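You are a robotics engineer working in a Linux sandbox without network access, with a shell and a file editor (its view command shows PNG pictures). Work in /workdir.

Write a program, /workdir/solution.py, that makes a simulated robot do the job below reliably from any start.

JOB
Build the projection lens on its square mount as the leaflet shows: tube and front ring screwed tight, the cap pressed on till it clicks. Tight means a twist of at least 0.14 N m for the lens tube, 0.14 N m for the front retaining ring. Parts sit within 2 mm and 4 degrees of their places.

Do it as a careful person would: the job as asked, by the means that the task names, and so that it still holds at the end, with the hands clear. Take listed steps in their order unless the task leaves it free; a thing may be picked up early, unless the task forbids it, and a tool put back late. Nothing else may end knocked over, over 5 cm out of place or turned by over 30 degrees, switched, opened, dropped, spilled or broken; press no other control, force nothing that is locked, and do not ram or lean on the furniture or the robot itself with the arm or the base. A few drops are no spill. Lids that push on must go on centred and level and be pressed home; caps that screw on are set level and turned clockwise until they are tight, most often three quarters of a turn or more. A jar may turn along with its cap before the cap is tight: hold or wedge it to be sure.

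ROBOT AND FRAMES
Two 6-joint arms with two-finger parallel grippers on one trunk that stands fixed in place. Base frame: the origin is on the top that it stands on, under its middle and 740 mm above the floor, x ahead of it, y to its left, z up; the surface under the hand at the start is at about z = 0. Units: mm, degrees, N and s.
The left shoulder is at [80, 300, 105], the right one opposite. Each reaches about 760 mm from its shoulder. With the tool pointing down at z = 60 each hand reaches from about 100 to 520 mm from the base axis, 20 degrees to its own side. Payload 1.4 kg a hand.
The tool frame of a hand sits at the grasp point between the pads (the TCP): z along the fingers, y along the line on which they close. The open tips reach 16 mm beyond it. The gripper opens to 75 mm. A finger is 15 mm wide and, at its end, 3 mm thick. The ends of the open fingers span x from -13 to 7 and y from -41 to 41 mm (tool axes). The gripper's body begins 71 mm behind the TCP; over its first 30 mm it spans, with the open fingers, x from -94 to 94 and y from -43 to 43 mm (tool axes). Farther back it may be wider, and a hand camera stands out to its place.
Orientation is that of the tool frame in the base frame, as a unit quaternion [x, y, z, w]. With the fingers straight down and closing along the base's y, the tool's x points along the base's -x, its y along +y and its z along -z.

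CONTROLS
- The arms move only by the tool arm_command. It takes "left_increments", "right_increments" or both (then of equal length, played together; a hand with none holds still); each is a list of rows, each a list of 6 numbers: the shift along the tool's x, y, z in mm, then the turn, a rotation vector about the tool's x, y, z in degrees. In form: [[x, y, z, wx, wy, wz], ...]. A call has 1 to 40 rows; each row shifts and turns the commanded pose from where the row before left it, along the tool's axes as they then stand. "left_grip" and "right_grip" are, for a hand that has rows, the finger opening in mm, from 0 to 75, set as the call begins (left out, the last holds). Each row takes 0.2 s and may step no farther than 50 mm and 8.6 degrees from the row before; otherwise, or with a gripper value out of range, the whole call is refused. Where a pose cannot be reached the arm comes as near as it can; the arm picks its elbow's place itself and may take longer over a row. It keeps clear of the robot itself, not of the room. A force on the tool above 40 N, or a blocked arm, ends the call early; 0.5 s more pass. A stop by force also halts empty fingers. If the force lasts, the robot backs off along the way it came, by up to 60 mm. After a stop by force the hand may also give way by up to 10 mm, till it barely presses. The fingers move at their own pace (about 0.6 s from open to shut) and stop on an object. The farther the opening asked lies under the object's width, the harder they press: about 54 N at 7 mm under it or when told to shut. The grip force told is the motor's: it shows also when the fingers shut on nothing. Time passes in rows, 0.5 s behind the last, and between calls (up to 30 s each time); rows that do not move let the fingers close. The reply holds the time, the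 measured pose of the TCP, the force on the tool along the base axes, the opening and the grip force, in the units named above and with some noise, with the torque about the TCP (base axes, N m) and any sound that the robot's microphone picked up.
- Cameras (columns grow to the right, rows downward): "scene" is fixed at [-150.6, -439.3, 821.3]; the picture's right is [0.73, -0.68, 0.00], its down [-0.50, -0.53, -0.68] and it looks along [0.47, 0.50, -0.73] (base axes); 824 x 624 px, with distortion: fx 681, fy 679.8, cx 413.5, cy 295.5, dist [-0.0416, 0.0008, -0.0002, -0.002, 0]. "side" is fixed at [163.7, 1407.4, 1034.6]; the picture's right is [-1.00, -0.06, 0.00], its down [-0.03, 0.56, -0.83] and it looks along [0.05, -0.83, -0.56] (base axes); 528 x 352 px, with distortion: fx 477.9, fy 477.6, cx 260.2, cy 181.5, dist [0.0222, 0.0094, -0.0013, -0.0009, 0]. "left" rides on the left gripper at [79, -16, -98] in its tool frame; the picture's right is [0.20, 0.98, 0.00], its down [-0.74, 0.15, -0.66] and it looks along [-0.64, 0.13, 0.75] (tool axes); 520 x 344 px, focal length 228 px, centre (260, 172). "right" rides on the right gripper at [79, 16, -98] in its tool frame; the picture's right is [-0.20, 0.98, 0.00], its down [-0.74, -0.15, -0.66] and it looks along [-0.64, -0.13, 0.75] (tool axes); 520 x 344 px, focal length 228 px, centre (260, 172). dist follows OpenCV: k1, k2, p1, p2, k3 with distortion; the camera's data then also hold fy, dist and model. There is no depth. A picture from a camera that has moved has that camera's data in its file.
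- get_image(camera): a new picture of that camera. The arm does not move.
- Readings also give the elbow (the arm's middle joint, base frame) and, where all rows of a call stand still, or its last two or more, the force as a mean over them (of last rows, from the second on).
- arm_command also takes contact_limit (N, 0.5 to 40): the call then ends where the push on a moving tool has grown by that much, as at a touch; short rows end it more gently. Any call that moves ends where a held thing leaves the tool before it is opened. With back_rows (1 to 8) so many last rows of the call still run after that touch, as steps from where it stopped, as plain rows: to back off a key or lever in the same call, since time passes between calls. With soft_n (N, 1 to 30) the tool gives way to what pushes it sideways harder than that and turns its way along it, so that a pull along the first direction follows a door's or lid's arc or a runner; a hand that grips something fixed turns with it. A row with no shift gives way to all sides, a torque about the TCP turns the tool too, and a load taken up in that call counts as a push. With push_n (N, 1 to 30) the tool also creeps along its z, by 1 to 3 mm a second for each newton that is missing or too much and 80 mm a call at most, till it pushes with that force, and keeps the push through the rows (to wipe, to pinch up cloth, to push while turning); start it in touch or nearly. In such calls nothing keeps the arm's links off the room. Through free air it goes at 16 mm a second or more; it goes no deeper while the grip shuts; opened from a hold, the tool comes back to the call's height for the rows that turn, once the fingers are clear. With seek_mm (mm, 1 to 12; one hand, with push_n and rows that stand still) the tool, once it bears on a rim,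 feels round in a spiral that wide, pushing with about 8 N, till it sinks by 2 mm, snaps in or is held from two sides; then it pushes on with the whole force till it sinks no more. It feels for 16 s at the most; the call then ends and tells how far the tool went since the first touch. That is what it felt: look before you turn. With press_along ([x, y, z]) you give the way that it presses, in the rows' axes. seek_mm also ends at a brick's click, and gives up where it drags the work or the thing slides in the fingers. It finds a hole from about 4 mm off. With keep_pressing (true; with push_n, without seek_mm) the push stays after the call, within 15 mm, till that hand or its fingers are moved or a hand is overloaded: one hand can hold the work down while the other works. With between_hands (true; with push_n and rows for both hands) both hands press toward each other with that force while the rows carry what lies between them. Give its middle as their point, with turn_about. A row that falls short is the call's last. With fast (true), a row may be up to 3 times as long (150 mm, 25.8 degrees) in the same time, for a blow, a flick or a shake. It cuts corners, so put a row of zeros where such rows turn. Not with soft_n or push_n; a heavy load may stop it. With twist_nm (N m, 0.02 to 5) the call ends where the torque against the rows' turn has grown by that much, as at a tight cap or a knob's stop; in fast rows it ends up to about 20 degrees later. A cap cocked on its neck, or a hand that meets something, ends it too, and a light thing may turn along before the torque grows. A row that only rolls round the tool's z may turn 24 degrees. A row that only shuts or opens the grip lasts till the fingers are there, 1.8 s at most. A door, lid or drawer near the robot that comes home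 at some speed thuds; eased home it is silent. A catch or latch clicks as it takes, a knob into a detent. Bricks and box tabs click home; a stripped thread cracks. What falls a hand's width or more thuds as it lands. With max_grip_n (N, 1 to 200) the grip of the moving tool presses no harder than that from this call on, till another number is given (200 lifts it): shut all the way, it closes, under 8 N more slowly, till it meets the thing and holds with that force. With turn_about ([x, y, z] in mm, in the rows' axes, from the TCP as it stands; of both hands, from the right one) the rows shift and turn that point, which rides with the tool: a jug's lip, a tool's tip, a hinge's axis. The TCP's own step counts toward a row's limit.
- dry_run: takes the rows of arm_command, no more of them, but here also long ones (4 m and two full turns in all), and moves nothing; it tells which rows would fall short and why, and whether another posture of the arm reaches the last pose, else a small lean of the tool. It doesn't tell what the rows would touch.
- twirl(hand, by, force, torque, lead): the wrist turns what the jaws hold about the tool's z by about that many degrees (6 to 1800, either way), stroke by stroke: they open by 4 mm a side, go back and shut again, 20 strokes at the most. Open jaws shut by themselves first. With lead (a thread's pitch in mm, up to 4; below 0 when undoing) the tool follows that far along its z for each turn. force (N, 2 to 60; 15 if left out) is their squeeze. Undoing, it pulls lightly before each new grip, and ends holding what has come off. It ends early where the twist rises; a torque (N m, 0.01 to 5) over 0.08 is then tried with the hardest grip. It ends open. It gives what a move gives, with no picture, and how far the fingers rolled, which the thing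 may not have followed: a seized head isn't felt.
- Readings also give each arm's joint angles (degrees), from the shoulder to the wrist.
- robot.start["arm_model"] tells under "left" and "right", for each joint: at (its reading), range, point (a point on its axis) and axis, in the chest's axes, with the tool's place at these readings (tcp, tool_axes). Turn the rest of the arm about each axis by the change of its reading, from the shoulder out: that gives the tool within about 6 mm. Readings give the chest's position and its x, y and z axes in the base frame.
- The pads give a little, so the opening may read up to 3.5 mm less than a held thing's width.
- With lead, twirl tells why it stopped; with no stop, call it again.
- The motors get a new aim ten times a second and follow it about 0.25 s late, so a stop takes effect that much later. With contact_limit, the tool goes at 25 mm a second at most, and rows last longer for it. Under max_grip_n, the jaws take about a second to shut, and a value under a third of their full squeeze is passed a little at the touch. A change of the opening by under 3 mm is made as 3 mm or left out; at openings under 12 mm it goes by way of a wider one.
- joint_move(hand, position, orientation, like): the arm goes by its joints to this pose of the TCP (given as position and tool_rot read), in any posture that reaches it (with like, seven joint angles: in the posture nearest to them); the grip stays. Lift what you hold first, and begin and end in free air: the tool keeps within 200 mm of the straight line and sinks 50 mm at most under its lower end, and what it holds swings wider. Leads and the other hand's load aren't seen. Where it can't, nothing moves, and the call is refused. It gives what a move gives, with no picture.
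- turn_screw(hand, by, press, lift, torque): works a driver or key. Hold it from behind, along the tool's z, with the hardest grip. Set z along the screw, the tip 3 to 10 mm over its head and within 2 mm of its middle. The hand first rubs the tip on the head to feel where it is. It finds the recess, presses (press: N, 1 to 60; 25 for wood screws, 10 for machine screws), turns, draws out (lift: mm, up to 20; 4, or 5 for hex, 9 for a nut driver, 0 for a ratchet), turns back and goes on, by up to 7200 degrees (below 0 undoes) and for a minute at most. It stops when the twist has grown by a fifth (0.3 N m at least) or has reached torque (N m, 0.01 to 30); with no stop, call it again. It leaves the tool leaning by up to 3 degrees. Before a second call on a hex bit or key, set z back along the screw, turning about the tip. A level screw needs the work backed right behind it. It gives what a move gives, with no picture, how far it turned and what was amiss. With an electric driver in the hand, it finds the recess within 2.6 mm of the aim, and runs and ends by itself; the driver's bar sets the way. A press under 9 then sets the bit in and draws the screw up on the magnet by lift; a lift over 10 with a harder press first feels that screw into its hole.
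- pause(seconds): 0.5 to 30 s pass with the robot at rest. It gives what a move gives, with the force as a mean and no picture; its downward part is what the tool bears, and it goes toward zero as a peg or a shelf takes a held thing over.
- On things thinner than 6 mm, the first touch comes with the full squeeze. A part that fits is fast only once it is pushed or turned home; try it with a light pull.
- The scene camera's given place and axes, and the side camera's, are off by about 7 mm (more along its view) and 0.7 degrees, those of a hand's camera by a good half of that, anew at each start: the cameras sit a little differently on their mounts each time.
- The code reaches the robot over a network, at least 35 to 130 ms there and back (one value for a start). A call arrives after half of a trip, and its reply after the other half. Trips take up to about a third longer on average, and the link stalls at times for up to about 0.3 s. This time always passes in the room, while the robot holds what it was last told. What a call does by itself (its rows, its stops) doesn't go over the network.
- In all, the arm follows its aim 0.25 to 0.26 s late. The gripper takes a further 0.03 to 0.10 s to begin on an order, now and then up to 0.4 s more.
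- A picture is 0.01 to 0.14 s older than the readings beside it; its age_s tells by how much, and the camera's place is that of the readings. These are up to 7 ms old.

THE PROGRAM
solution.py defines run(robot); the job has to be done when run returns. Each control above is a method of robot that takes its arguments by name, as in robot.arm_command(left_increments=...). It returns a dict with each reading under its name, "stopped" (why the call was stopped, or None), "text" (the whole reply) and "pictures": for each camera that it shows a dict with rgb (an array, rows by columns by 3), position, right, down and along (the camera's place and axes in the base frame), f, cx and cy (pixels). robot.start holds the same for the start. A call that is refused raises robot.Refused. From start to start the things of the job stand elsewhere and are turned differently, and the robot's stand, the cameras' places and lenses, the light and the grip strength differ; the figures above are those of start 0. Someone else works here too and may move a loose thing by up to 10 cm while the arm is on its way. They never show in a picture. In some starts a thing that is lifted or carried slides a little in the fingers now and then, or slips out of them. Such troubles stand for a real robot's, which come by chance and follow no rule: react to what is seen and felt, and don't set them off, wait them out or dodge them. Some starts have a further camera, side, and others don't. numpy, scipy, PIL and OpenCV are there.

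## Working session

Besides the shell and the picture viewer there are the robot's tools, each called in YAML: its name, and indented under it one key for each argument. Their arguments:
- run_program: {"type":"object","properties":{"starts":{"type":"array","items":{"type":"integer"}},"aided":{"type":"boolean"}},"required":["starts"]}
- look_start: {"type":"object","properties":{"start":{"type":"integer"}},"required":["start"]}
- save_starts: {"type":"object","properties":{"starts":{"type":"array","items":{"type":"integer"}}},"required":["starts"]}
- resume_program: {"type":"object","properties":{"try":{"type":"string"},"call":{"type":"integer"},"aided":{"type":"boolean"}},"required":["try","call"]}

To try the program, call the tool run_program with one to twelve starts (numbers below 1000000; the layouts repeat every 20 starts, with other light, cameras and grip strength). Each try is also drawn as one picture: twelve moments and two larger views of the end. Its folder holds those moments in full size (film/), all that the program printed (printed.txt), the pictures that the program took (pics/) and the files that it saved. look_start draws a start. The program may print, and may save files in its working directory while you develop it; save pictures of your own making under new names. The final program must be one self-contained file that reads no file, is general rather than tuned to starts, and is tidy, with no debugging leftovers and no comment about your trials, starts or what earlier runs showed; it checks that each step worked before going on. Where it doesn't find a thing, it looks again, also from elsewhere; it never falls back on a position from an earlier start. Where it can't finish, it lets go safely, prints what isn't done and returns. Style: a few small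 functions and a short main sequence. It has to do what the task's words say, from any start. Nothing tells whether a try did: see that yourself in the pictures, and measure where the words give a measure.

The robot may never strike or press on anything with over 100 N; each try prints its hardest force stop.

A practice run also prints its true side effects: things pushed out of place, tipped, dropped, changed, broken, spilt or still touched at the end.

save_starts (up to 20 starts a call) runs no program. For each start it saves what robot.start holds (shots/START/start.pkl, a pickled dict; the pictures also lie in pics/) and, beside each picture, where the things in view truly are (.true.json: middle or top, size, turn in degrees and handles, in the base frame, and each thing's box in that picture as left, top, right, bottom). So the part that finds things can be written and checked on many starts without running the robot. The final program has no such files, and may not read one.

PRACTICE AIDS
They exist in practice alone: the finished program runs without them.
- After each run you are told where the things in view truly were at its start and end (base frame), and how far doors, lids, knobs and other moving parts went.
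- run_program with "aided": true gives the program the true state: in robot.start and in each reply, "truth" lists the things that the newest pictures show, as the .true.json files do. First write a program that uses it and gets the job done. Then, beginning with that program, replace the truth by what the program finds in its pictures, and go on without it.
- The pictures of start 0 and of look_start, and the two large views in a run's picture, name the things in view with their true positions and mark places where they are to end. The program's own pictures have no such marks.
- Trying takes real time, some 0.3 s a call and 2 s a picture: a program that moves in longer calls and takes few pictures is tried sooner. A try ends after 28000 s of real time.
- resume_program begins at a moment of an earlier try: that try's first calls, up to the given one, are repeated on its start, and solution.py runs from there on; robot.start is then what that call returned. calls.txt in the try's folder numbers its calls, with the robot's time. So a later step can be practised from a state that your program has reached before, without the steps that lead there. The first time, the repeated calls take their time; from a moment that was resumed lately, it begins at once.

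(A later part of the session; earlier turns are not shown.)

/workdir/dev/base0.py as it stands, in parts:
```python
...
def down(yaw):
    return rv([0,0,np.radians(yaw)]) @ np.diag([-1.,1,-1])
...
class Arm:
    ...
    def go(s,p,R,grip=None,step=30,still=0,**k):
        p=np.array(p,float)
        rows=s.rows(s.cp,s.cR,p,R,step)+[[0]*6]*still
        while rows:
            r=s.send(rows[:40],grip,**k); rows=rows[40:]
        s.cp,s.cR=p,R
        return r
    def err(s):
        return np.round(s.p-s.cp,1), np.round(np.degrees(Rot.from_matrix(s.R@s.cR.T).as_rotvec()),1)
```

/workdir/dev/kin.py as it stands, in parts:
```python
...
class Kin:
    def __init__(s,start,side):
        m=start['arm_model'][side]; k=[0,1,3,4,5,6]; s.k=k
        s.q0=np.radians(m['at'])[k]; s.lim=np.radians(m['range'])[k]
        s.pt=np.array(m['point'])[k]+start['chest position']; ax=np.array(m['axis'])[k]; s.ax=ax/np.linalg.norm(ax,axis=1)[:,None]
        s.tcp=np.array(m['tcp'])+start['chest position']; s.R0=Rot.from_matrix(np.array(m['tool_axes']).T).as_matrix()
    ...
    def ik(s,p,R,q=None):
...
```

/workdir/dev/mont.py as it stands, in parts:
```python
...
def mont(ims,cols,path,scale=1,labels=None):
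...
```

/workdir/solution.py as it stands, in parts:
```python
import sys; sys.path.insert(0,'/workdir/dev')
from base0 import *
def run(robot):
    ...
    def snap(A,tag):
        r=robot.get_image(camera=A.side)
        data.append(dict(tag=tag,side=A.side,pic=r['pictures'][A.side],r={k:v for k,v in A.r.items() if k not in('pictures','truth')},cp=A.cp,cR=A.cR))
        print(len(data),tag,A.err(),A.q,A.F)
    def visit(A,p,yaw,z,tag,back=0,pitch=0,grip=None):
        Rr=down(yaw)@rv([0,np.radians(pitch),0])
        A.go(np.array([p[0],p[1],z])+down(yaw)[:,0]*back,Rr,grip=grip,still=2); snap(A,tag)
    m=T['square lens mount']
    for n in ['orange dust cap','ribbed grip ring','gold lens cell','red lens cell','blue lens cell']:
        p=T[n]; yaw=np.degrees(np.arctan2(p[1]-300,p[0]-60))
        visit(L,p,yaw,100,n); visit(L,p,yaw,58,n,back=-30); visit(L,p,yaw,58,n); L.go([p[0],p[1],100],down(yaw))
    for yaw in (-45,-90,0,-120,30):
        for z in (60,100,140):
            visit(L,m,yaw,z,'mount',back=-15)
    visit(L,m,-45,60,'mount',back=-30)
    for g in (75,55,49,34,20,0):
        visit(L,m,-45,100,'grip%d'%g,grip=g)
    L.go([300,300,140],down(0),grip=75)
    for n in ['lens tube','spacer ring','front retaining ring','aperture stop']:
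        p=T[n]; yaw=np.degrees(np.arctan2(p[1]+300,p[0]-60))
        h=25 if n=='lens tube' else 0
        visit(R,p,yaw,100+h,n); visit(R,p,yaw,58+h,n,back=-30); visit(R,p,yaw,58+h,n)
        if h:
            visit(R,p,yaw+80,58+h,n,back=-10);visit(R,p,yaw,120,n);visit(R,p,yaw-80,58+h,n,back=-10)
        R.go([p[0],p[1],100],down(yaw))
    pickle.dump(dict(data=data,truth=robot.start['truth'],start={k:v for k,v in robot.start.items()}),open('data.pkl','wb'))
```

View /tmp/a.png

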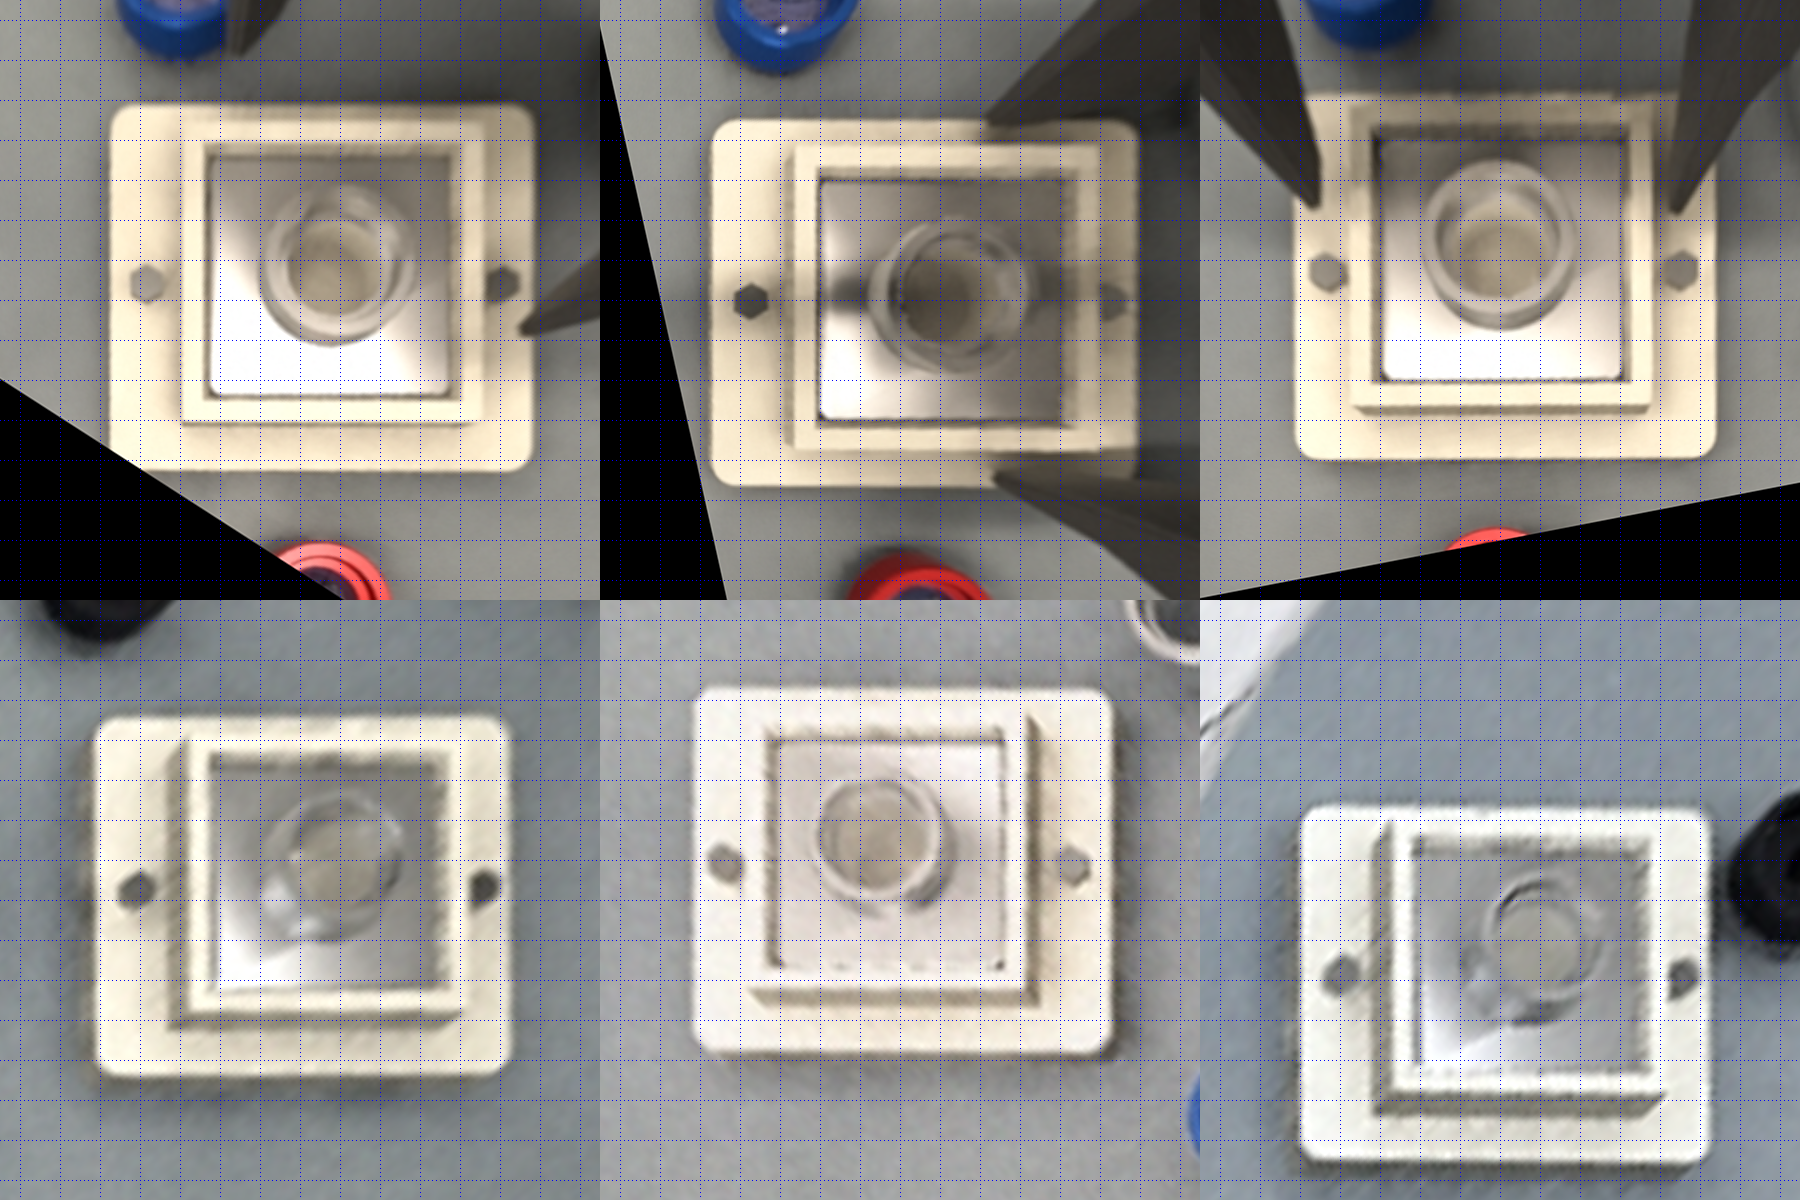

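```bash
cd /workdir; cat > dev/vis0.py <<'EOF'
import numpy as np, cv2
from scipy.spatial.transform import Rotation as Rot
def rv(v): return cv2.Rodrigues(np.asarray(v,float))[0]
class View:
    def __init__(s,pic):
        s.rgb=pic['rgb']; s.img=cv2.GaussianBlur(pic['rgb'].astype(np.float32),(0,0),0.7)
        s.R=np.array([pic['right'],pic['down'],pic['along']]).T; s.R=Rot.from_matrix(s.R).as_matrix(); s.c=np.array(pic['position'],float)
        s.R0,s.c0=s.R.copy(),s.c.copy()
        s.f=np.array([pic['f'],pic.get('fy',pic['f'])]); s.m=np.array([pic['cx'],pic['cy']])-0.5; s.dist=pic.get('dist')
    def proj(s,P,R=None,c=None):
        R=s.R if R is None else R; c=s.c if c is None else c
        d=(P-c)@R; u=d[...,:2]/np.maximum(d[...,2:],1)
        if s.dist is not None:
            k1,k2,p1,p2,k3=s.dist; x,y=u[...,0],u[...,1]; r=x*x+y*y; g=1+k1*r+k2*r*r
            u=np.stack([x*g+2*p1*x*y+p2*(r+2*x*x),y*g+p1*(r+2*y*y)+2*p2*x*y],-1)
        return u*s.f+s.m
    def sample(s,u,img=None):
        u=u.astype(np.float32); sh=u.shape[:-1]; u=u.reshape(-1,u.shape[-2],2)
        o=cv2.remap(s.img if img is None else img,u[...,0],u[...,1],cv2.INTER_CUBIC,borderMode=cv2.BORDER_REPLICATE)
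        return o.reshape(*sh,-1)
    def edges(s,X,N,reach,sign=0):
        "X model points, N outward directions in 3D (with tangent = Z x N); returns edge points, normals, strength"
        u=s.proj(X); t=s.proj(X+0.1*N[1])-u; n=np.c_[t[:,1],-t[:,0]]; n/=np.linalg.norm(n,axis=1)[:,None]+1e-9
        n*=np.sign(np.sum(n*(s.proj(X+0.1*N[0])-u),1))[:,None]
        st=np.arange(-reach-1,reach+1.01,0.5)
        pr=s.sample(u[:,None]+st[None,:,None]*n[:,None])
        g=pr[:,2:]-pr[:,:-2]
        g=np.linalg.norm(g,axis=2)/1.73 if sign==0 else np.maximum(sign*g.mean(2),0)
        st=st[1:-1]
        pk=(g[:,1:-1]>=g[:,2:])&(g[:,1:-1]>g[:,:-2])
        k=np.argmax(g[:,1:-1]*pk*np.exp(-0.5*(st[1:-1]/reach)**2),1)+1; i=np.arange(len(k))
        a,b,c=g[i,k-1],g[i,k],g[i,k+1]
        off=st[k]+0.25*(a-c)/np.minimum(a-2*b+c,-1e-6)
        ok=pk[i,k-1]&(u[:,0]>3)&(u[:,1]>3)&(u[:,0]<s.img.shape[1]-4)&(u[:,1]<s.img.shape[0]-4)
        off=np.where(ok,off,0)
        return u+off[:,None]*n,n,b*ok,pr,k
def rect(a,b,z,margin,n=12):
    X=[];N=[];T=[]
    for sg in(1,-1):
        for t in np.linspace(-1,1,n):
            X.append([sg*a,t*(b-margin),z]);N.append([sg,0,0]);T.append([0,1,0])
            X.append([t*(a-margin),sg*b,z]);N.append([0,sg,0]);T.append([1,0,0])
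    return np.array(X),np.array([N,T],float)
def circle(r,z,n=40):
    a=np.arange(n)*2*np.pi/n; N=np.c_[np.cos(a),np.sin(a),0*a]; T=np.c_[-np.sin(a),np.cos(a),0*a]
    return N*r+[0,0,z],np.array([N,T])
EOF
cat > dev/cal1.py <<'EOF'
import sys,pickle; sys.path.insert(0,'/workdir/dev')
from vis0 import *; from mont import mont
from scipy.optimize import least_squares
P=pickle.load(open('runs/004_start0/data.pkl','rb'));D=P['data']
T={t['name']:t for t in P['truth']}
M=np.array([330,40,0.])
def model(g):
    a,b,z,ni,nz,r=g
    X,N=rect(a,b,z,9,16); out=[(X+M,N,-1)]
    X,N=rect(ni,ni,nz,4,10); out.append((X+M,N,1))
    for n in ['blue lens cell','red lens cell','aperture stop']:
        X,N=circle(r,T[n]['size'][2],30); out.append((X+[*T[n]['centre'][:2],0],N,0))
    return out
g=np.array([45,52.5,8,28.7,14,17.])
Vs=[View(D[i]['pic']) for i in range(15,37)]
def match(V,g,reach,k):
    o=[]
    for j,(X,N,sg) in enumerate(model(g)[:k]):
        e,n,w,pr,kk=V.edges(X,N,reach,sg)
        w=(w>6)*1.
        if j<2: w*=pr[:,0].mean(1)>70; w*=pr[:,-1].mean(1)>70
        if j>=2: w*=np.sum(N[0]*(X-V.c),1)>0
        o.append((e,n,w))
    return o
def res(V,x,g,o,mod=None):
    R=rv(x[3:])@V.R; c=V.c+x[:3]
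    return np.concatenate([w*np.sum((V.proj(X,R,c)-e)*n,1) for (X,N,_),(e,n,w) in zip(mod or model(g),o)])
for V in Vs:
    for reach,k in((16,1),(10,1),(5,1),(3,5),(2,5)):
        o=match(V,g,reach,k); mod=model(g)
        x=least_squares(lambda x:np.r_[res(V,x,g,o,mod),x[:3]/20,x[3:]/.1],np.zeros(6),loss='cauchy',f_scale=reach/4,x_scale=[1,1,1,.01,.01,.01]).x
        V.R=rv(x[3:])@V.R;V.c=V.c+x[:3]
for it in range(3):
    O=[match(V,g,2,5) for V in Vs]
    def f(x):
        mod=model(x[:6]); return np.concatenate([res(V,x[6+6*i:12+6*i],x[:6],o,mod) for i,(V,o) in enumerate(zip(Vs,O))])
    r=least_squares(f,np.r_[g,np.zeros(6*len(Vs))],loss='cauchy',f_scale=.4,x_scale='jac',max_nfev=20); x=r.x;g=x[:6];print(np.round(g,2),np.sqrt(np.mean(r.fun[r.fun!=0]**2)),np.median(abs(r.fun[r.fun!=0])))
    for i,V in enumerate(Vs): y=x[6+6*i:12+6*i]; V.R=rv(y[3:])@V.R;V.c=V.c+y[:3]
ims=[]
for i,V in enumerate(Vs):
    d=D[15+i]
    print(i+15,np.round(V.c-V.c0,1),np.round(np.degrees(Rot.from_matrix(V.R@V.R0.T).as_rotvec()),2),d['r']['left_joint angles'])
    im=cv2.resize(V.rgb,None,fx=2,fy=2,interpolation=cv2.INTER_CUBIC)
    for X,N,_ in model(g):
        for u in V.proj(X): cv2.circle(im,tuple(np.round((u+.5)*2*16-8).astype(int)),16,(0,255,0),-1,cv2.LINE_AA,4)
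    ims.append(im[:460,200:860])
mont([ims[i] for i in(0,3,6,8,12,15)],3,'/tmp/a.png')
EOF
python3 dev/cal1.py
```

```text
[45.4  52.44  8.17 29.49 14.66 16.78] 0.44344099388299335 0.1435658640564547
[45.35 52.43  8.18 29.93 16.92 16.8 ] 0.5994707688285363 0.12923414954637685
[45.35 52.44  8.25 29.98 17.42 16.84] 0.3395713688919033 0.12952439858034825
15 [-3.2  4.8 -1.2] [-0.01 -0.04  0.09] [43.7, 38.2, 0.0, 69.7, 72.8, 89.9, -0.8]
16 [-3.   4.2 -1.2] [-0.12 -0.22  0.08] [43.7, 38.1, 0.0, 61.6, 81.2, 89.9, -0.8]
17 [-2.7  3.7 -0. ] [ 0.02 -0.04  0.08] [43.7, 38.2, 0.0, 54.1, 87.5, 89.9, -0.8]
18 [-0.5  5.4 -2. ] [-0.12 -0.33  0.23] [49.6, 34.6, 0.0, 79.0, 66.7, 89.9, -39.7]
19 [-1.2  4.8 -2.1] [-0.25 -0.47  0.1 ] [49.5, 34.2, 0.0, 71.5, 75.1, 89.9, -40.0]
20 [-1.4  5.6 -1.9] [-0.45 -0.52  0.09] [49.5, 34.2, 0.0, 61.5, 84.7, 89.9, -40.0]
21 [-5.8  0.6 -0.7] [ 0.28  0.04 -0.27] [38.5, 35.0, 0.0, 78.2, 67.4, 89.9, 37.7]
22 [-5.8 -0.4 -0.6] [ 0.24 -0.07 -0.23] [38.4, 34.4, 0.0, 71.6, 75.0, 89.9, 37.7]
23 [-6.1 -0.9 -0.2] [ 0.28 -0.24 -0.23] [38.4, 34.5, 0.0, 61.1, 84.7, 89.9, 37.8]
24 [ 1.9  4.4 -1.1] [ 0.02 -0.03  0.18] [52.0, 28.9, 0.0, 87.6, 63.8, 90.0, -67.2]
25 [ 2.1  4.  -1.6] [-0.15  0.02  0.1 ] [52.0, 27.4, 0.0, 81.9, 71.2, 90.0, -67.3]
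26 [ 2.8  4.3 -1.9] [-0.37  0.16  0.02] [52.0, 27.3, 0.0, 72.7, 80.5, 90.0, -67.4]
27 [-6.8 -1.3 -0.4] [ 0.07 -0.16 -0.32] [35.9, 29.6, 0.0, 86.5, 64.5, 90.0, 64.9]
28 [-6.6 -1.6 -0.2] [-0.07 -0.22 -0.25] [35.8, 28.3, 0.0, 80.3, 72.1, 90.0, 64.9]
29 [-7.  -1.7  0.1] [-0.18 -0.31 -0.27] [35.8, 28.1, 0.0, 71.2, 81.2, 90.0, 64.9]
30 [-2.3  4.6 -0.5] [0.08 0.09 0.06] [43.7, 40.9, 0.0, 66.0, 72.4, 90.0, -0.7]
31 [-3.2  4.7 -1.5] [-0.26 -0.26  0.09] [43.7, 33.7, 0.0, 70.6, 75.2, 90.0, -0.9]
32 [-3.4  4.9 -1.8] [-0.25 -0.34  0.04] [43.8, 33.6, 0.0, 71.1, 75.4, 90.0, -0.9]
33 [-3.4  5.  -1.8] [-0.21 -0.35  0.02] [43.8, 33.6, 0.0, 71.1, 75.4, 90.0, -0.8]
34 [-3.4  4.8 -1.5] [-0.14 -0.29 -0.  ] [43.8, 33.5, 0.0, 71.1, 75.4, 90.0, -0.9]
35 [-3.3  4.9 -1.5] [-0.15 -0.24 -0.02] [43.8, 33.5, 0.0, 71.1, 75.4, 90.0, -0.9]
36 [-3.2  4.6 -1.3] [-0.1  -0.22  0.01] [43.8, 33.5, 0.0, 71.1, 75.4, 90.0, -0.9]
```

View /tmp/a.png

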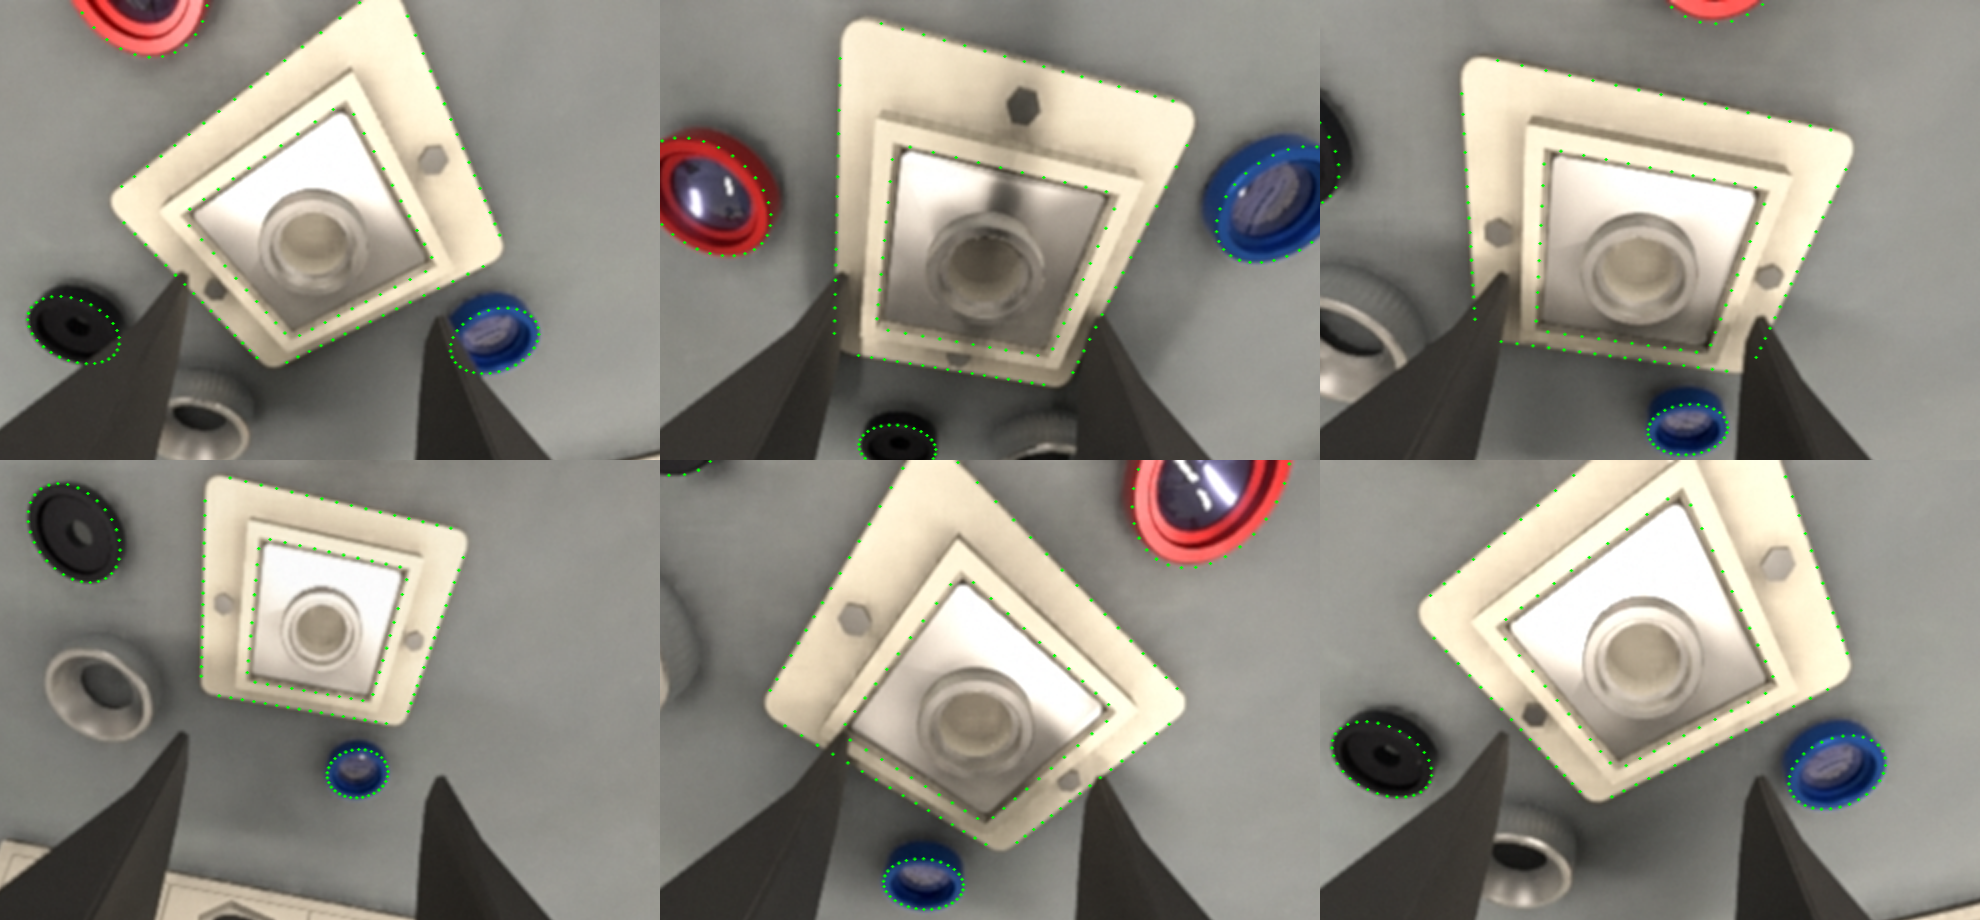

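```bash
cd /workdir; cat > solution.py <<'EOF'
import sys; sys.path.insert(0,'/workdir/dev')
from base0 import *
from kin import Kin
def run(robot):
    T={t['name']:np.array(t['centre']) for t in robot.start['truth']}
    m=T['square lens mount']
    rng=np.random.default_rng(1)
    data=[]
    for side,sg in(('left',1),('right',-1)):
        A=Arm(robot,side);K=Kin(robot.start,side);base=np.array([60,300*sg,0])
        n=0;tries=0
        while n<22 and tries<20000:
            tries+=1
            p=np.array([rng.uniform(170,m[0]+70),rng.uniform(-380,380),rng.uniform(85,140)])
            if sg*p[1]<-215 : continue
            if n<12 and np.linalg.norm((p-m)[:2])>60+tries*.05: continue
            az=np.degrees(np.arctan2(*(p-base)[1::-1]))
            yaw=az+rng.uniform(-100,100)
            R=down(yaw)@rv(np.radians([rng.uniform(-8,8),rng.uniform(-12,12),0]))
            if np.linalg.norm((p-base)[:2])<190: continue
            ok=True;q=None
            w=Rot.from_matrix(A.cR.T@R).as_rotvec()
            q=np.radians(A.q[K.k])
            for t in np.linspace(0,1,8):
                pp=A.cp+(p-A.cp)*t
                q,e=K.ik(pp,A.cR@rv(w*t),q)
                if t>0 and(e>.5 or np.min(np.minimum(q-K.lim[:,0],K.lim[:,1]-q))<np.radians(3) or np.linalg.norm((pp-base)[:2])<190): ok=False;break
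            if not ok: continue
            r=A.go(p,R,still=2); n+=1
            g=robot.get_image(camera=side)
            data.append(dict(side=side,pic=g['pictures'][side],r={k:v for k,v in A.r.items() if k not in('pictures','truth')},cp=A.cp,cR=A.cR,truth=g['truth']))
            print(n,side,np.round(p),round(yaw),*A.err(),r['stopped'])
        print(robot.joint_move(hand=side,position=[250,sg*400,120],orientation=list(Rot.from_matrix(down(sg*25)).as_quat()))['text'][:200])
    pickle.dump(dict(data=data,truth=robot.start['truth'],start={k:v for k,v in robot.start.items()}),open('data.pkl','wb'))
EOF
```

```text
(no output)
```

run_program:
  starts: [1,5,13,18]
  aided: true

```text
start 1: the program ran to its end; ended at 140 s after 90 calls; force stops 0; side effects: none; picture: runs/005_start1/film.png
truly, at the start (base frame, mm): blue lens cell middle [230.0, 81.0, 8.0], turned 81.0 degrees; spacer ring middle [414.0, -169.0, 8.0], turned -96.0 degrees; gold lens cell middle [167.0, -119.0, 9.0], turned -109.0 degrees; aperture stop middle [360.0, -36.0, 7.0], turned -2.0 degrees; red lens cell middle [201.0, -10.0, 7.0], turned 163.0 degrees; ribbed grip ring middle [393.0, 352.0, 13.0], turned 40.0 degrees; lens tube middle [238.0, -203.0, 23.0], turned -105.0 degrees; front retaining ring middle [251.0, -101.0, 10.0], turned -61.0 degrees; orange dust cap middle [293.0, 165.0, 6.0], turned -110.0 degrees; dust blower middle [665.0, -310.0, 66.0], turned -90.0 degrees; square lens mount middle [330.0, 40.0, 16.0], turned -90.0 degrees; sealed lens paper pack middle [660.0, 430.0, 23.0], turned -85.0 degrees; lens leaflet middle [610.0, 59.0, 133.0], turned -88.0 degrees
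truly, at the end (base frame, mm): blue lens cell middle [230.0, 81.0, 8.0], turned 81.0 degrees; spacer ring middle [414.0, -169.0, 8.0], turned -96.0 degrees; gold lens cell middle [167.0, -119.0, 9.0], turned -109.0 degrees; aperture stop middle [360.0, -36.0, 7.0], turned -2.0 degrees; red lens cell middle [201.0, -10.0, 7.0], turned 163.0 degrees; ribbed grip ring middle [393.0, 352.0, 13.0], turned 40.0 degrees; lens tube middle [238.0, -203.0, 23.0], turned -105.0 degrees; front retaining ring middle [251.0, -101.0, 10.0], turned -61.0 degrees; orange dust cap middle [293.0, 165.0, 6.0], turned -110.0 degrees; square lens mount middle [330.0, 40.0, 16.0], turned -90.0 degrees; sealed lens paper pack middle [660.0, 430.0, 23.0], turned -85.0 degrees; dust blower middle [665.0, -310.0, 66.0], turned -90.0 degrees
[351. 249. 101.] -62 [-1.  -1.1  0.6] [-0.6 -0.4  0.1] None
15 left [280. 320.  99.] -49 [ 4.4 -1.  -1.8] [-0.7 -0.3 -0.4] None
16 left [312. -43.  88.] -79 [2.1 1.6 3.3] [-0.5 -1.   0. ] None
17 left [244.  81.  99.] -39 [-1.  -1.  -0.6] [ 0.1  0.3 -0.7] None
18 left [279.  58. 105.] -103 [-1.1  0.8  0.4] [-0.4  0.3  0.5] None
19 left [277. 138.  98.] 6 [ 0.2  1.1 -0.5] [ 0.6 -0.  -0.9] None
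20 left [315. 380. 118.] -3 [-2.5 -1.3 -0.2] [0.2 0.5 0.1] None
21 left [240. 191.  94.] -59 [-0.1 -0.9  1. ] [-0.6 -0.4  0.4] None
22 left [252. -63. 105.] 3 [1.5 2.7 3.6] [-0.2 -1.  -0.4] None
t: 71.3
left_position: [253.9, 400.4, 119.9]
left_tool_rot: [-0.216, 0.976, -0.002, 0.001]
left_force: [5.5, 1.5, 1.9]
left_torque: [0.02, -0.04, 0.04]
left_width: 74.9
left_grasp_force: 0.2
left_join
1 right [288.  56. 118.] 133 [-1.5 -2.4  1.7] [ 0.8  0.3 -0.7] None
2 right [364.  19. 107.] 84 [-0.9 -1.8  2.2] [-0.2 -0.4  0.6] None
3 right [284.  22.  86.] 117 [ 1.3 -1.2 -5.6] [-0.7  0.7 -0.6] None
4 right [298.  69.  94.] -15 [-3.2  2.2 -6.2] [-0.6  0.9  0.9] None
5 right [282.  28. 137.] -8 [ 1.1  2.6 -5.8] [-0.7 -0.2 -0.2] None
6 right [315. -23. 106.] -38 [1.6 1.4 4.5] [ 0.3 -1.6  0.6] None
7 right [328.  -7. 103.] -39 [-0.2  0.3 -3.7] [-1.2  0.   0.4] None
8 right [338.  41. 105.] 57 [ 0.2 -0.7  2.7] [ 0.4  0.1 -0.6] None
9 right [333.   6. 139.] 67 [-0.3  0.5 -2.5] [-0.4  1.  -0.4] None
10 right [313.   3. 110.] 21 [-1.7  1.8 -4.4] [-0.4  0.8  0.5] None
11 right [359. -25. 126.] 75 [-0.6  0.7  0.9] [ 0.  -0.7 -0.2] None
12 right [375. -23.  88.] -34 [0.2 4.8 6.1] [ 1.1 -0.7  0.7] None
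13 right [ 240. -156.  138.] 36 [ 3.9  2.3 -1. ] [ 0.2  0.1 -0.7] None
14 right [228.  22. 111.] 160 [ 1.7 -5.4  1.2] [-0.7  0.1 -0.5] None
15 right [ 237. -195.  135.] 51 [4.  1.7 0. ] [-0.5 -0.3  0.8] None
16 right [ 366. -297.  106.] -11 [-0.8  2.8  0.7] [ 0.2 -0.5  0.6] None
17 right [ 281. -325.  111.] -97 [ 0.  -0.   0.3] [-0.3  0.5  0.8] None
18 right [ 249. -127.  102.] 56 [-3.9 -3.4 -0. ] [ 0.   1.  -0.8] None
19 right [366. -24. 131.] 23 [-3.1  0.9  1.4] [ 0.7 -0.3  0.9] None
20 right [186.  54. 105.] 0 [ 1.4 -1.3 -3.5] [-0.8 -0.1  0.2] None
21 right [ 315. -365.  105.] 20 [-4.4  0.6  0.8] [-0.6  0.5 -0.1] None
22 right [ 351. -263.   94.] 61 [ 0.4 -0.8 -0.4] [ 0.1  0.6 -0.6] None
t: 140.4
left_position: [251.2, 400.1, 119.6]
left_tool_rot: [-0.217, 0.976, -0.002, -0.001]
left_force: [2.1, 1.0, 1.2]
left_torque: [-0.01, 0.01, 0.01]
left_width: 74.9
left_grasp_force: 0.1
left_jo

start 5: the program ran to its end; ended at 133 s after 90 calls; force stops 0; side effects: none; picture: runs/005_start5/film.png
truly, at the start (base frame, mm): blue lens cell middle [366.0, 69.0, 8.0], turned 19.0 degrees; spacer ring middle [272.0, -229.0, 8.0], turned -87.0 degrees; gold lens cell middle [403.0, -185.0, 9.0], turned -107.0 degrees; aperture stop middle [197.0, -152.0, 7.0], turned -132.0 degrees; red lens cell middle [267.0, 182.0, 7.0], turned 135.0 degrees; ribbed grip ring middle [418.0, 197.0, 13.0], turned 25.0 degrees; lens tube middle [461.0, -450.0, 23.0], turned -9.0 degrees; front retaining ring middle [255.0, -337.0, 10.0], turned -112.0 degrees; orange dust cap middle [434.0, 12.0, 6.0], turned 0.0 degrees; square lens mount middle [330.0, -110.0, 16.0], turned -90.0 degrees; sealed lens paper pack middle [660.0, 280.0, 23.0], turned -85.0 degrees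; lens leaflet middle [603.0, -51.0, 133.0], turned -96.0 degrees; dust blower middle [665.0, -460.0, 66.0], turned -90.0 degrees
truly, at the end (base frame, mm): blue lens cell middle [366.0, 69.0, 8.0], turned 19.0 degrees; spacer ring middle [272.0, -229.0, 8.0], turned -87.0 degrees; gold lens cell middle [403.0, -185.0, 9.0], turned -107.0 degrees; aperture stop middle [197.0, -152.0, 7.0], turned -132.0 degrees; red lens cell middle [267.0, 182.0, 7.0], turned 135.0 degrees; ribbed grip ring middle [418.0, 197.0, 13.0], turned 25.0 degrees; lens tube middle [461.0, -450.0, 23.0], turned -9.0 degrees; front retaining ring middle [255.0, -337.0, 10.0], turned -112.0 degrees; orange dust cap middle [434.0, 12.0, 6.0], turned 0.0 degrees; square lens mount middle [330.0, -110.0, 16.0], turned -90.0 degrees; dust blower middle [665.0, -460.0, 66.0], turned -90.0 degrees; sealed lens paper pack middle [660.0, 280.0, 23.0], turned -85.0 degrees
5 -0.7] None
15 left [247. 229. 127.] -89 [ 3.7 -1.2 -0.7] [ 0.1 -0.3 -0.2] None
16 left [235.  56. 109.] -39 [-0.5  1.2 -0.5] [-0.6  0.1 -0.3] None
17 left [286. 267. 104.] -91 [ 4.7 -1.8 -1.7] [-0.1 -0.2 -0. ] None
18 left [326. -74. 120.] -81 [-0.8  0.1  3.3] [-1.  -0.1 -0.5] None
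19 left [362. 248.  92.] -55 [ 2.7 -3.3 -3.1] [-0.6 -0.1 -0.2] None
20 left [254.  44.  85.] -141 [-0.4  4.5  1.4] [ 0.3 -0.3  0.4] None
21 left [212.  70. 133.] -31 [-0.  -3.  -3.4] [-0.4  0.4 -0.8] None
22 left [254. 208. 140.] -77 [ 2.8 -3.4 -2.1] [-0.2 -0.2 -0.1] None
t: 65.5
left_position: [250.1, 401.4, 119.4]
left_tool_rot: [-0.213, 0.977, 0.005, -0.005]
left_force: [4.5, 1.6, 1.9]
left_torque: [0.05, 0.07, 0.03]
left_width: 75.0
left_grasp_force: 0.1
left_joint
1 right [ 364. -117.  137.] 26 [-2.  -2.   1.3] [ 0.1 -0.1  0.3] None
2 right [ 294. -154.   92.] 78 [ 1.  -1.4 -0.6] [-0.4  0.3 -0.6] None
3 right [293. -81. 129.] -40 [-1.1 -0.9 -0.4] [0.5 0.  0.5] None
4 right [ 280. -130.  118.] 35 [-0.1 -1.7  0.1] [ 0.  -0.4 -0.8] None
5 right [ 344. -124.  102.] 32 [-4.5  0.5  1.6] [ 0.1  0.7 -0.1] None
6 right [ 297. -129.  112.] -20 [ 1.9  1.5 -2.4] [-0.2 -0.1  0.6] None
7 right [ 325. -157.  118.] -48 [-2.  -0.6  0.3] [-0.1 -0.6  0.6] None
8 right [376. -78. 115.] 51 [0.3 0.8 1.1] [ 0.5  0.4 -0.6] None
9 right [ 354. -132.   87.] -68 [ 1.5  1.4 -2.4] [-0.2  0.3  0.8] None
10 right [ 315. -154.  128.] 98 [ 0.8 -2.4 -5.6] [-0.8  0.7 -0.7] None
11 right [ 385. -108.  110.] 119 [-1.7 -1.1  1.2] [ 0.8  0.2 -0.8] None
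12 right [ 263. -106.  124.] 28 [ 2.1 -1.4 -2.4] [-0.5  0.5  0.4] None
13 right [ 324. -296.  115.] -54 [-1.  -0.6 -1.6] [-0.4  0.6  0.9] None
14 right [ 369. -107.  114.] -52 [-1.4  0.6  0.6] [ 0.8 -0.1  0.3] None
15 right [ 262. -171.  114.] -8 [ 1.1  1.1 -0.9] [-0.5 -0.  -0.2] None
16 right [209.  14.  95.] -20 [-0.5 -3.2  1.1] [ 0.  -0.5  0.2] None
17 right [ 302. -135.   91.] 60 [-1.2  2.4 -2.3] [-0.3  0.6 -0.2] None
18 right [ 258. -264.  103.] 6 [ 0.8 -0.7  0.6] [-0.3  0.5  0.8] None
19 right [ 303. -256.  125.] 92 [ 0.6  1.3 -2.3] [ 0.5 -0.1 -0.5] None
20 right [ 306. -178.  139.] 75 [-2.5 -0.9  0.4] [0.2 0.5 0.3] None
21 right [ 298. -375.  102.] -10 [-2.7  0.6  0.3] [-0.5  0.4  0.6] None
22 right [191. -43. 134.] 53 [-1.2 -0.9 -0.1] [ 0.5  0.3 -0. ] None
t: 132.9
left_position: [249.4, 400.9, 119.2]
left_tool_rot: [-0.213, 0.977, 0.004, -0.004]
left_force: [0.9, 1.0, 1.0]
left_torque: [0.0, 0.02, 0.02]
left_width: 75.0
left_grasp_force: 0.1
left_joint

start 13: the program ran to its end; ended at 137 s after 90 calls; force stops 0; side effects: none; picture: runs/005_start13/film.png
truly, at the start (base frame, mm): blue lens cell middle [362.0, -130.0, 8.0], turned -122.0 degrees; spacer ring middle [407.0, -196.0, 8.0], turned 150.0 degrees; gold lens cell middle [529.0, 236.0, 9.0], turned -102.0 degrees; aperture stop middle [398.0, 7.0, 7.0], turned 2.0 degrees; red lens cell middle [196.0, 189.0, 7.0], turned -100.0 degrees; ribbed grip ring middle [430.0, 213.0, 13.0], turned -95.0 degrees; lens tube middle [265.0, -332.0, 23.0], turned -51.0 degrees; front retaining ring middle [272.0, -221.0, 10.0], turned -16.0 degrees; orange dust cap middle [277.0, 29.0, 6.0], turned -127.0 degrees; square lens mount middle [330.0, -60.0, 16.0], turned -90.0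 degrees; sealed lens paper pack middle [660.0, 330.0, 23.0], turned -85.0 degrees; lens leaflet middle [621.0, -89.0, 133.0], turned -82.0 degrees; dust blower middle [665.0, -410.0, 66.0], turned -90.0 degrees
truly, at the end (base frame, mm): blue lens cell middle [362.0, -130.0, 8.0], turned -122.0 degrees; spacer ring middle [407.0, -196.0, 8.0], turned 150.0 degrees; gold lens cell middle [529.0, 236.0, 9.0], turned -102.0 degrees; aperture stop middle [398.0, 7.0, 7.0], turned 2.0 degrees; red lens cell middle [196.0, 189.0, 7.0], turned -100.0 degrees; ribbed grip ring middle [430.0, 213.0, 13.0], turned -95.0 degrees; lens tube middle [265.0, -332.0, 23.0], turned -51.0 degrees; front retaining ring middle [272.0, -221.0, 10.0], turned -16.0 degrees; orange dust cap middle [277.0, 29.0, 6.0], turned -127.0 degrees; square lens mount middle [330.0, -60.0, 16.0], turned -90.0 degrees; dust blower middle [665.0, -410.0, 66.0], turned -90.0 degrees; sealed lens paper pack middle [660.0, 330.0, 23.0], turned -85.0 degrees
.] -32 [ 3.1  0.2 -0.6] [-0.1 -0.5 -0.2] None
15 left [328.  -7. 103.] -135 [-1.5  3.   1.4] [-0.4  0.4  0.8] None
16 left [266. 298.  98.] 18 [ 2.1  0.7 -2.1] [ 0.2 -0.1 -0.8] None
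17 left [221.  35. 138.] -13 [-1.4  1.2  0.6] [-0.6  0.2  0.1] None
18 left [267. 272. 136.] -104 [ 1.  -3.1 -0.5] [-0.7 -0.2  0.3] None
19 left [359. 191. 137.] 64 [-0.7  1.6 -3. ] [ 0.5  0.8 -0.3] None
20 left [230.  18.  91.] -86 [-0.7 -0.4  3.9] [-0.9  0.5  0.7] None
21 left [391. 178.  89.] -93 [-2.8  0.8 -0.1] [-0.1 -0.6  0.4] None
22 left [301. 211. 117.] -73 [ 1.2 -1.5 -2.2] [-0.7  0.2 -0.3] None
t: 71.8
left_position: [251.9, 399.7, 119.8]
left_tool_rot: [-0.211, 0.977, -0.002, -0.001]
left_force: [-0.3, -1.5, -0.9]
left_torque: [-0.02, -0.08, -0.09]
left_width: 75.1
left_grasp_force: 0.1
lef
1 right [306. -76.  87.] 88 [-0.1 -2.2  1.7] [-0.1 -0.5 -0.7] None
2 right [330. -96. 117.] 61 [-2.9  0.6 -5.5] [-0.5  1.2  0.7] None
3 right [285. -27.  87.] -18 [ 0.1 -0.4 -2.4] [-0.2  0.8  0.3] None
4 right [359. -25. 126.] 75 [-1.3  0.5  2. ] [-0.1 -0.5 -0.5] None
5 right [349. -87.  95.] 3 [ 0.4  2.5 -3.4] [0.1 0.6 0.5] None
6 right [375. -23.  88.] -34 [-0.3 -1.2  2.7] [ 0.4 -0.2  0.1] None
7 right [360.  -7.  95.] -5 [ 2.5 -2.3  3.2] [ 0.  -0.6 -0.8] None
8 right [ 369. -108.   97.] 63 [-0.   0.7 -2.1] [-0.9  0.4 -0.2] None
9 right [366. -24. 131.] 23 [ 0.1 -1.4  2. ] [ 0.5 -0.1  0.4] None
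10 right [325. -79. 109.] 98 [ 3.4 -0.2 -2.5] [-0.5  0.1 -1. ] None
11 right [366. -74. 102.] -58 [-0.6  0.5 -3. ] [-0.5  0.6  0.8] None
12 right [ 370. -108.  122.] -42 [-0.1  2.3 -2.1] [-0.   0.9  0.1] None
13 right [ 356. -191.   90.] -29 [ 0.6  2.6 -0.6] [-0.   0.6 -0. ] None
14 right [216. -35.  99.] 1 [ 1.6 -3.3 -0.1] [ 0.1 -0.7  0. ] None
15 right [ 369. -180.   96.] -72 [-1.9  1.9 -0.2] [0.3 0.8 1.1] None
16 right [215.   3.  92.] 88 [-0.9 -0.3  2.4] [ 0.5  0.2 -0.8] None
17 right [ 356. -288.  115.] -24 [-2.3 -0.  -0.2] [-0.5  0.2  0.8] None
18 right [ 394. -270.   85.] -55 [-0.6 -0.5  4.1] [ 0.4 -0.2  0.2] None
19 right [ 329. -177.  132.] -50 [ 4.2 -2.3 -2.6] [-0.5 -0.   0.4] None
20 right [204. -26. 111.] 0 [-0.7 -1.   1.1] [ 0.4  0.  -0.4] None
21 right [ 300. -245.  127.] 99 [ 0.8 -0.4  0.1] [-0.4  0.3 -0.2] None
22 right [238. -22. 118.] 49 [ 0.  -2.6  0.3] [0.5 0.2 0.4] None
t: 137.0
left_position: [251.2, 400.0, 119.4]
left_tool_rot: [-0.213, 0.977, -0.001, -0.002]
left_force: [0.0, 0.1, 0.2]
left_torque: [-0.04, 0.01, -0.06]
left_width: 75.1
left_grasp_force: 0.1
left_j

start 18: the program ran to its end; ended at 140 s after 90 calls; force stops 0; side effects: none; picture: runs/005_start18/film.png
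truly, at the start (base frame, mm): blue lens cell middle [162.0, 196.0, 8.0], turned 110.0 degrees; spacer ring middle [321.0, -101.0, 8.0], turned 172.0 degrees; gold lens cell middle [250.0, 66.0, 9.0], turned -160.0 degrees; aperture stop middle [294.0, -218.0, 7.0], turned -152.0 degrees; red lens cell middle [345.0, 1.0, 7.0], turned -93.0 degrees; ribbed grip ring middle [352.0, 368.0, 13.0], turned 141.0 degrees; lens tube middle [320.0, -301.0, 23.0], turned -106.0 degrees; front retaining ring middle [212.0, -99.0, 10.0], turned -126.0 degrees; orange dust cap middle [257.0, 217.0, 6.0], turned 59.0 degrees; dust blower middle [615.0, -360.0, 66.0], turned -90.0 degrees; sealed lens paper pack middle [610.0, 380.0, 23.0], turned -85.0 degrees; lens leaflet middle [561.0, -11.0, 133.0], turned -80.0 degrees; square lens mount middle [280.0, -10.0, 16.0], turned -90.0 degrees
truly, at the end (base frame, mm): blue lens cell middle [162.0, 196.0, 8.0], turned 110.0 degrees; spacer ring middle [321.0, -101.0, 8.0], turned 172.0 degrees; gold lens cell middle [250.0, 66.0, 9.0], turned -160.0 degrees; aperture stop middle [294.0, -218.0, 7.0], turned -152.0 degrees; red lens cell middle [345.0, 1.0, 7.0], turned -93.0 degrees; ribbed grip ring middle [352.0, 368.0, 13.0], turned 141.0 degrees; lens tube middle [320.0, -301.0, 23.0], turned -106.0 degrees; front retaining ring middle [212.0, -99.0, 10.0], turned -126.0 degrees; orange dust cap middle [257.0, 217.0, 6.0], turned 59.0 degrees; sealed lens paper pack middle [610.0, 380.0, 23.0], turned -85.0 degrees; dust blower middle [615.0, -360.0, 66.0], turned -90.0 degrees; square lens mount middle [280.0, -10.0, 16.0], turned -90.0 degrees
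[221.  83. 131.] -110 [-0.3 -1.4 -2.2] [0.1 0.8 0.6] None
15 left [250.  61. 130.] -108 [-0.7  2.7 -2.4] [1.1 0.2 0.2] None
16 left [262. 221. 140.] -26 [ 0.5 -4.5 -2.3] [-0.2  0.1 -0.7] None
17 left [314. 297. 139.] -27 [-3.3  0.8 -0.6] [0.7 0.7 0.3] None
18 left [249. 233.  98.] 50 [ 2.7 -1.7  1.9] [-0.4  0.1 -0.3] None
19 left [284. 243. 136.] -82 [-2.4 -0.4 -1.1] [-0.1  0.2  0.7] None
20 left [194. -13. 105.] -58 [ 3.5  3.4 -0.9] [-0.  -0.3 -0.3] None
21 left [227. 167.  87.] -131 [-1.7 -4.8  0.5] [-0.   0.3  0.4] None
22 left [253. 143. 132.] -61 [-0.6  0.6  0.1] [ 0.4 -0.6 -0.8] None
t: 75.7
left_position: [252.3, 401.2, 119.5]
left_tool_rot: [-0.211, 0.977, 0.003, -0.002]
left_force: [4.2, 1.6, 2.6]
left_torque: [0.0, 0.03, 0.02]
left_width: 74.9
left_grasp_force: 0.1
left_joint 
1 right [341. -11.  88.] 114 [-3.3 -1.   2.4] [ 0.6  0.1 -0.5] None
2 right [224. -24. 120.] 96 [ 5.1  2.9 -2.5] [-0.3 -0.2  0.5] None
3 right [253. -15. 103.] 113 [-0.9  0.1  0.2] [-0.7 -0.1  0. ] None
4 right [236.  13. 128.] 118 [-0.5  0.4 -2.4] [-0.5  0.7  0.3] None
5 right [281. -43.  88.] 24 [0.6 2.5 5.2] [ 1.2 -0.6  0.9] None
6 right [297.  34. 111.] 48 [ 2.  -2.4  5.1] [ 0.3 -0.7 -0.6] None
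7 right [316. -52. 127.] -9 [ 1.   3.1 -2.3] [0.1 0.3 0.5] None
8 right [257. -39.  93.] -34 [ 0.9 -1.1 -1.2] [-0.8  0.2  0.6] None
9 right [229.  16. 128.] 100 [-0.5 -0.9 -3. ] [-0.6  0.6 -0.3] None
10 right [231. -47. 101.] 20 [ 0.7 -0.3 -2.1] [-1.   0.2  0.8] None
11 right [307. -26. 138.] 126 [-2.  -1.9  0.1] [ 0.1 -0.6 -0.6] None
12 right [234.  -4. 103.] -6 [-0.1 -0.2 -3.3] [-0.8  0.3  0.6] None
13 right [270. -84. 121.] -9 [-0.5  4.8 -2.1] [-0.1  0.6  0.1] None
14 right [ 327. -231.  139.] 25 [-0.3 -2.   1.1] [-0.3 -0.9 -0.1] None
15 right [211. -23. 104.] -15 [-4.   0.9  0.1] [0.3 0.  0.1] None
16 right [ 345. -200.  106.] -31 [-2.   0.5  0.4] [-0.3 -0.5  0.1] None
17 right [ 308. -371.   96.] 4 [ 0.3  4.2 -0.4] [ 0.2  0.2 -0.4] None
18 right [184. -98. 107.] 61 [ 1.7 -1.1  0.7] [ 0.1 -0.4 -0.1] None
19 right [185. -31. 116.] 78 [-0.2 -1.5  3. ] [ 0.1 -0.7 -0.6] None
20 right [ 300. -154.  111.] 79 [-1.7  2.5  2. ] [-0.   0.3 -0.3] None
21 right [309. -58. 137.] 120 [-0.3 -2.4  2.4] [ 0.1 -0.6 -0.8] None
22 right [ 298. -225.  137.] 18 [-1.9  3.7 -0.1] [-0.   0.5  0.6] None
t: 139.5
left_position: [249.8, 400.3, 119.1]
left_tool_rot: [-0.215, 0.977, 0.001, -0.002]
left_force: [0.1, -0.1, 0.5]
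left_torque: [0.07, 0.04, -0.05]
left_width: 74.9
left_grasp_force: 0.1
left_jo
```

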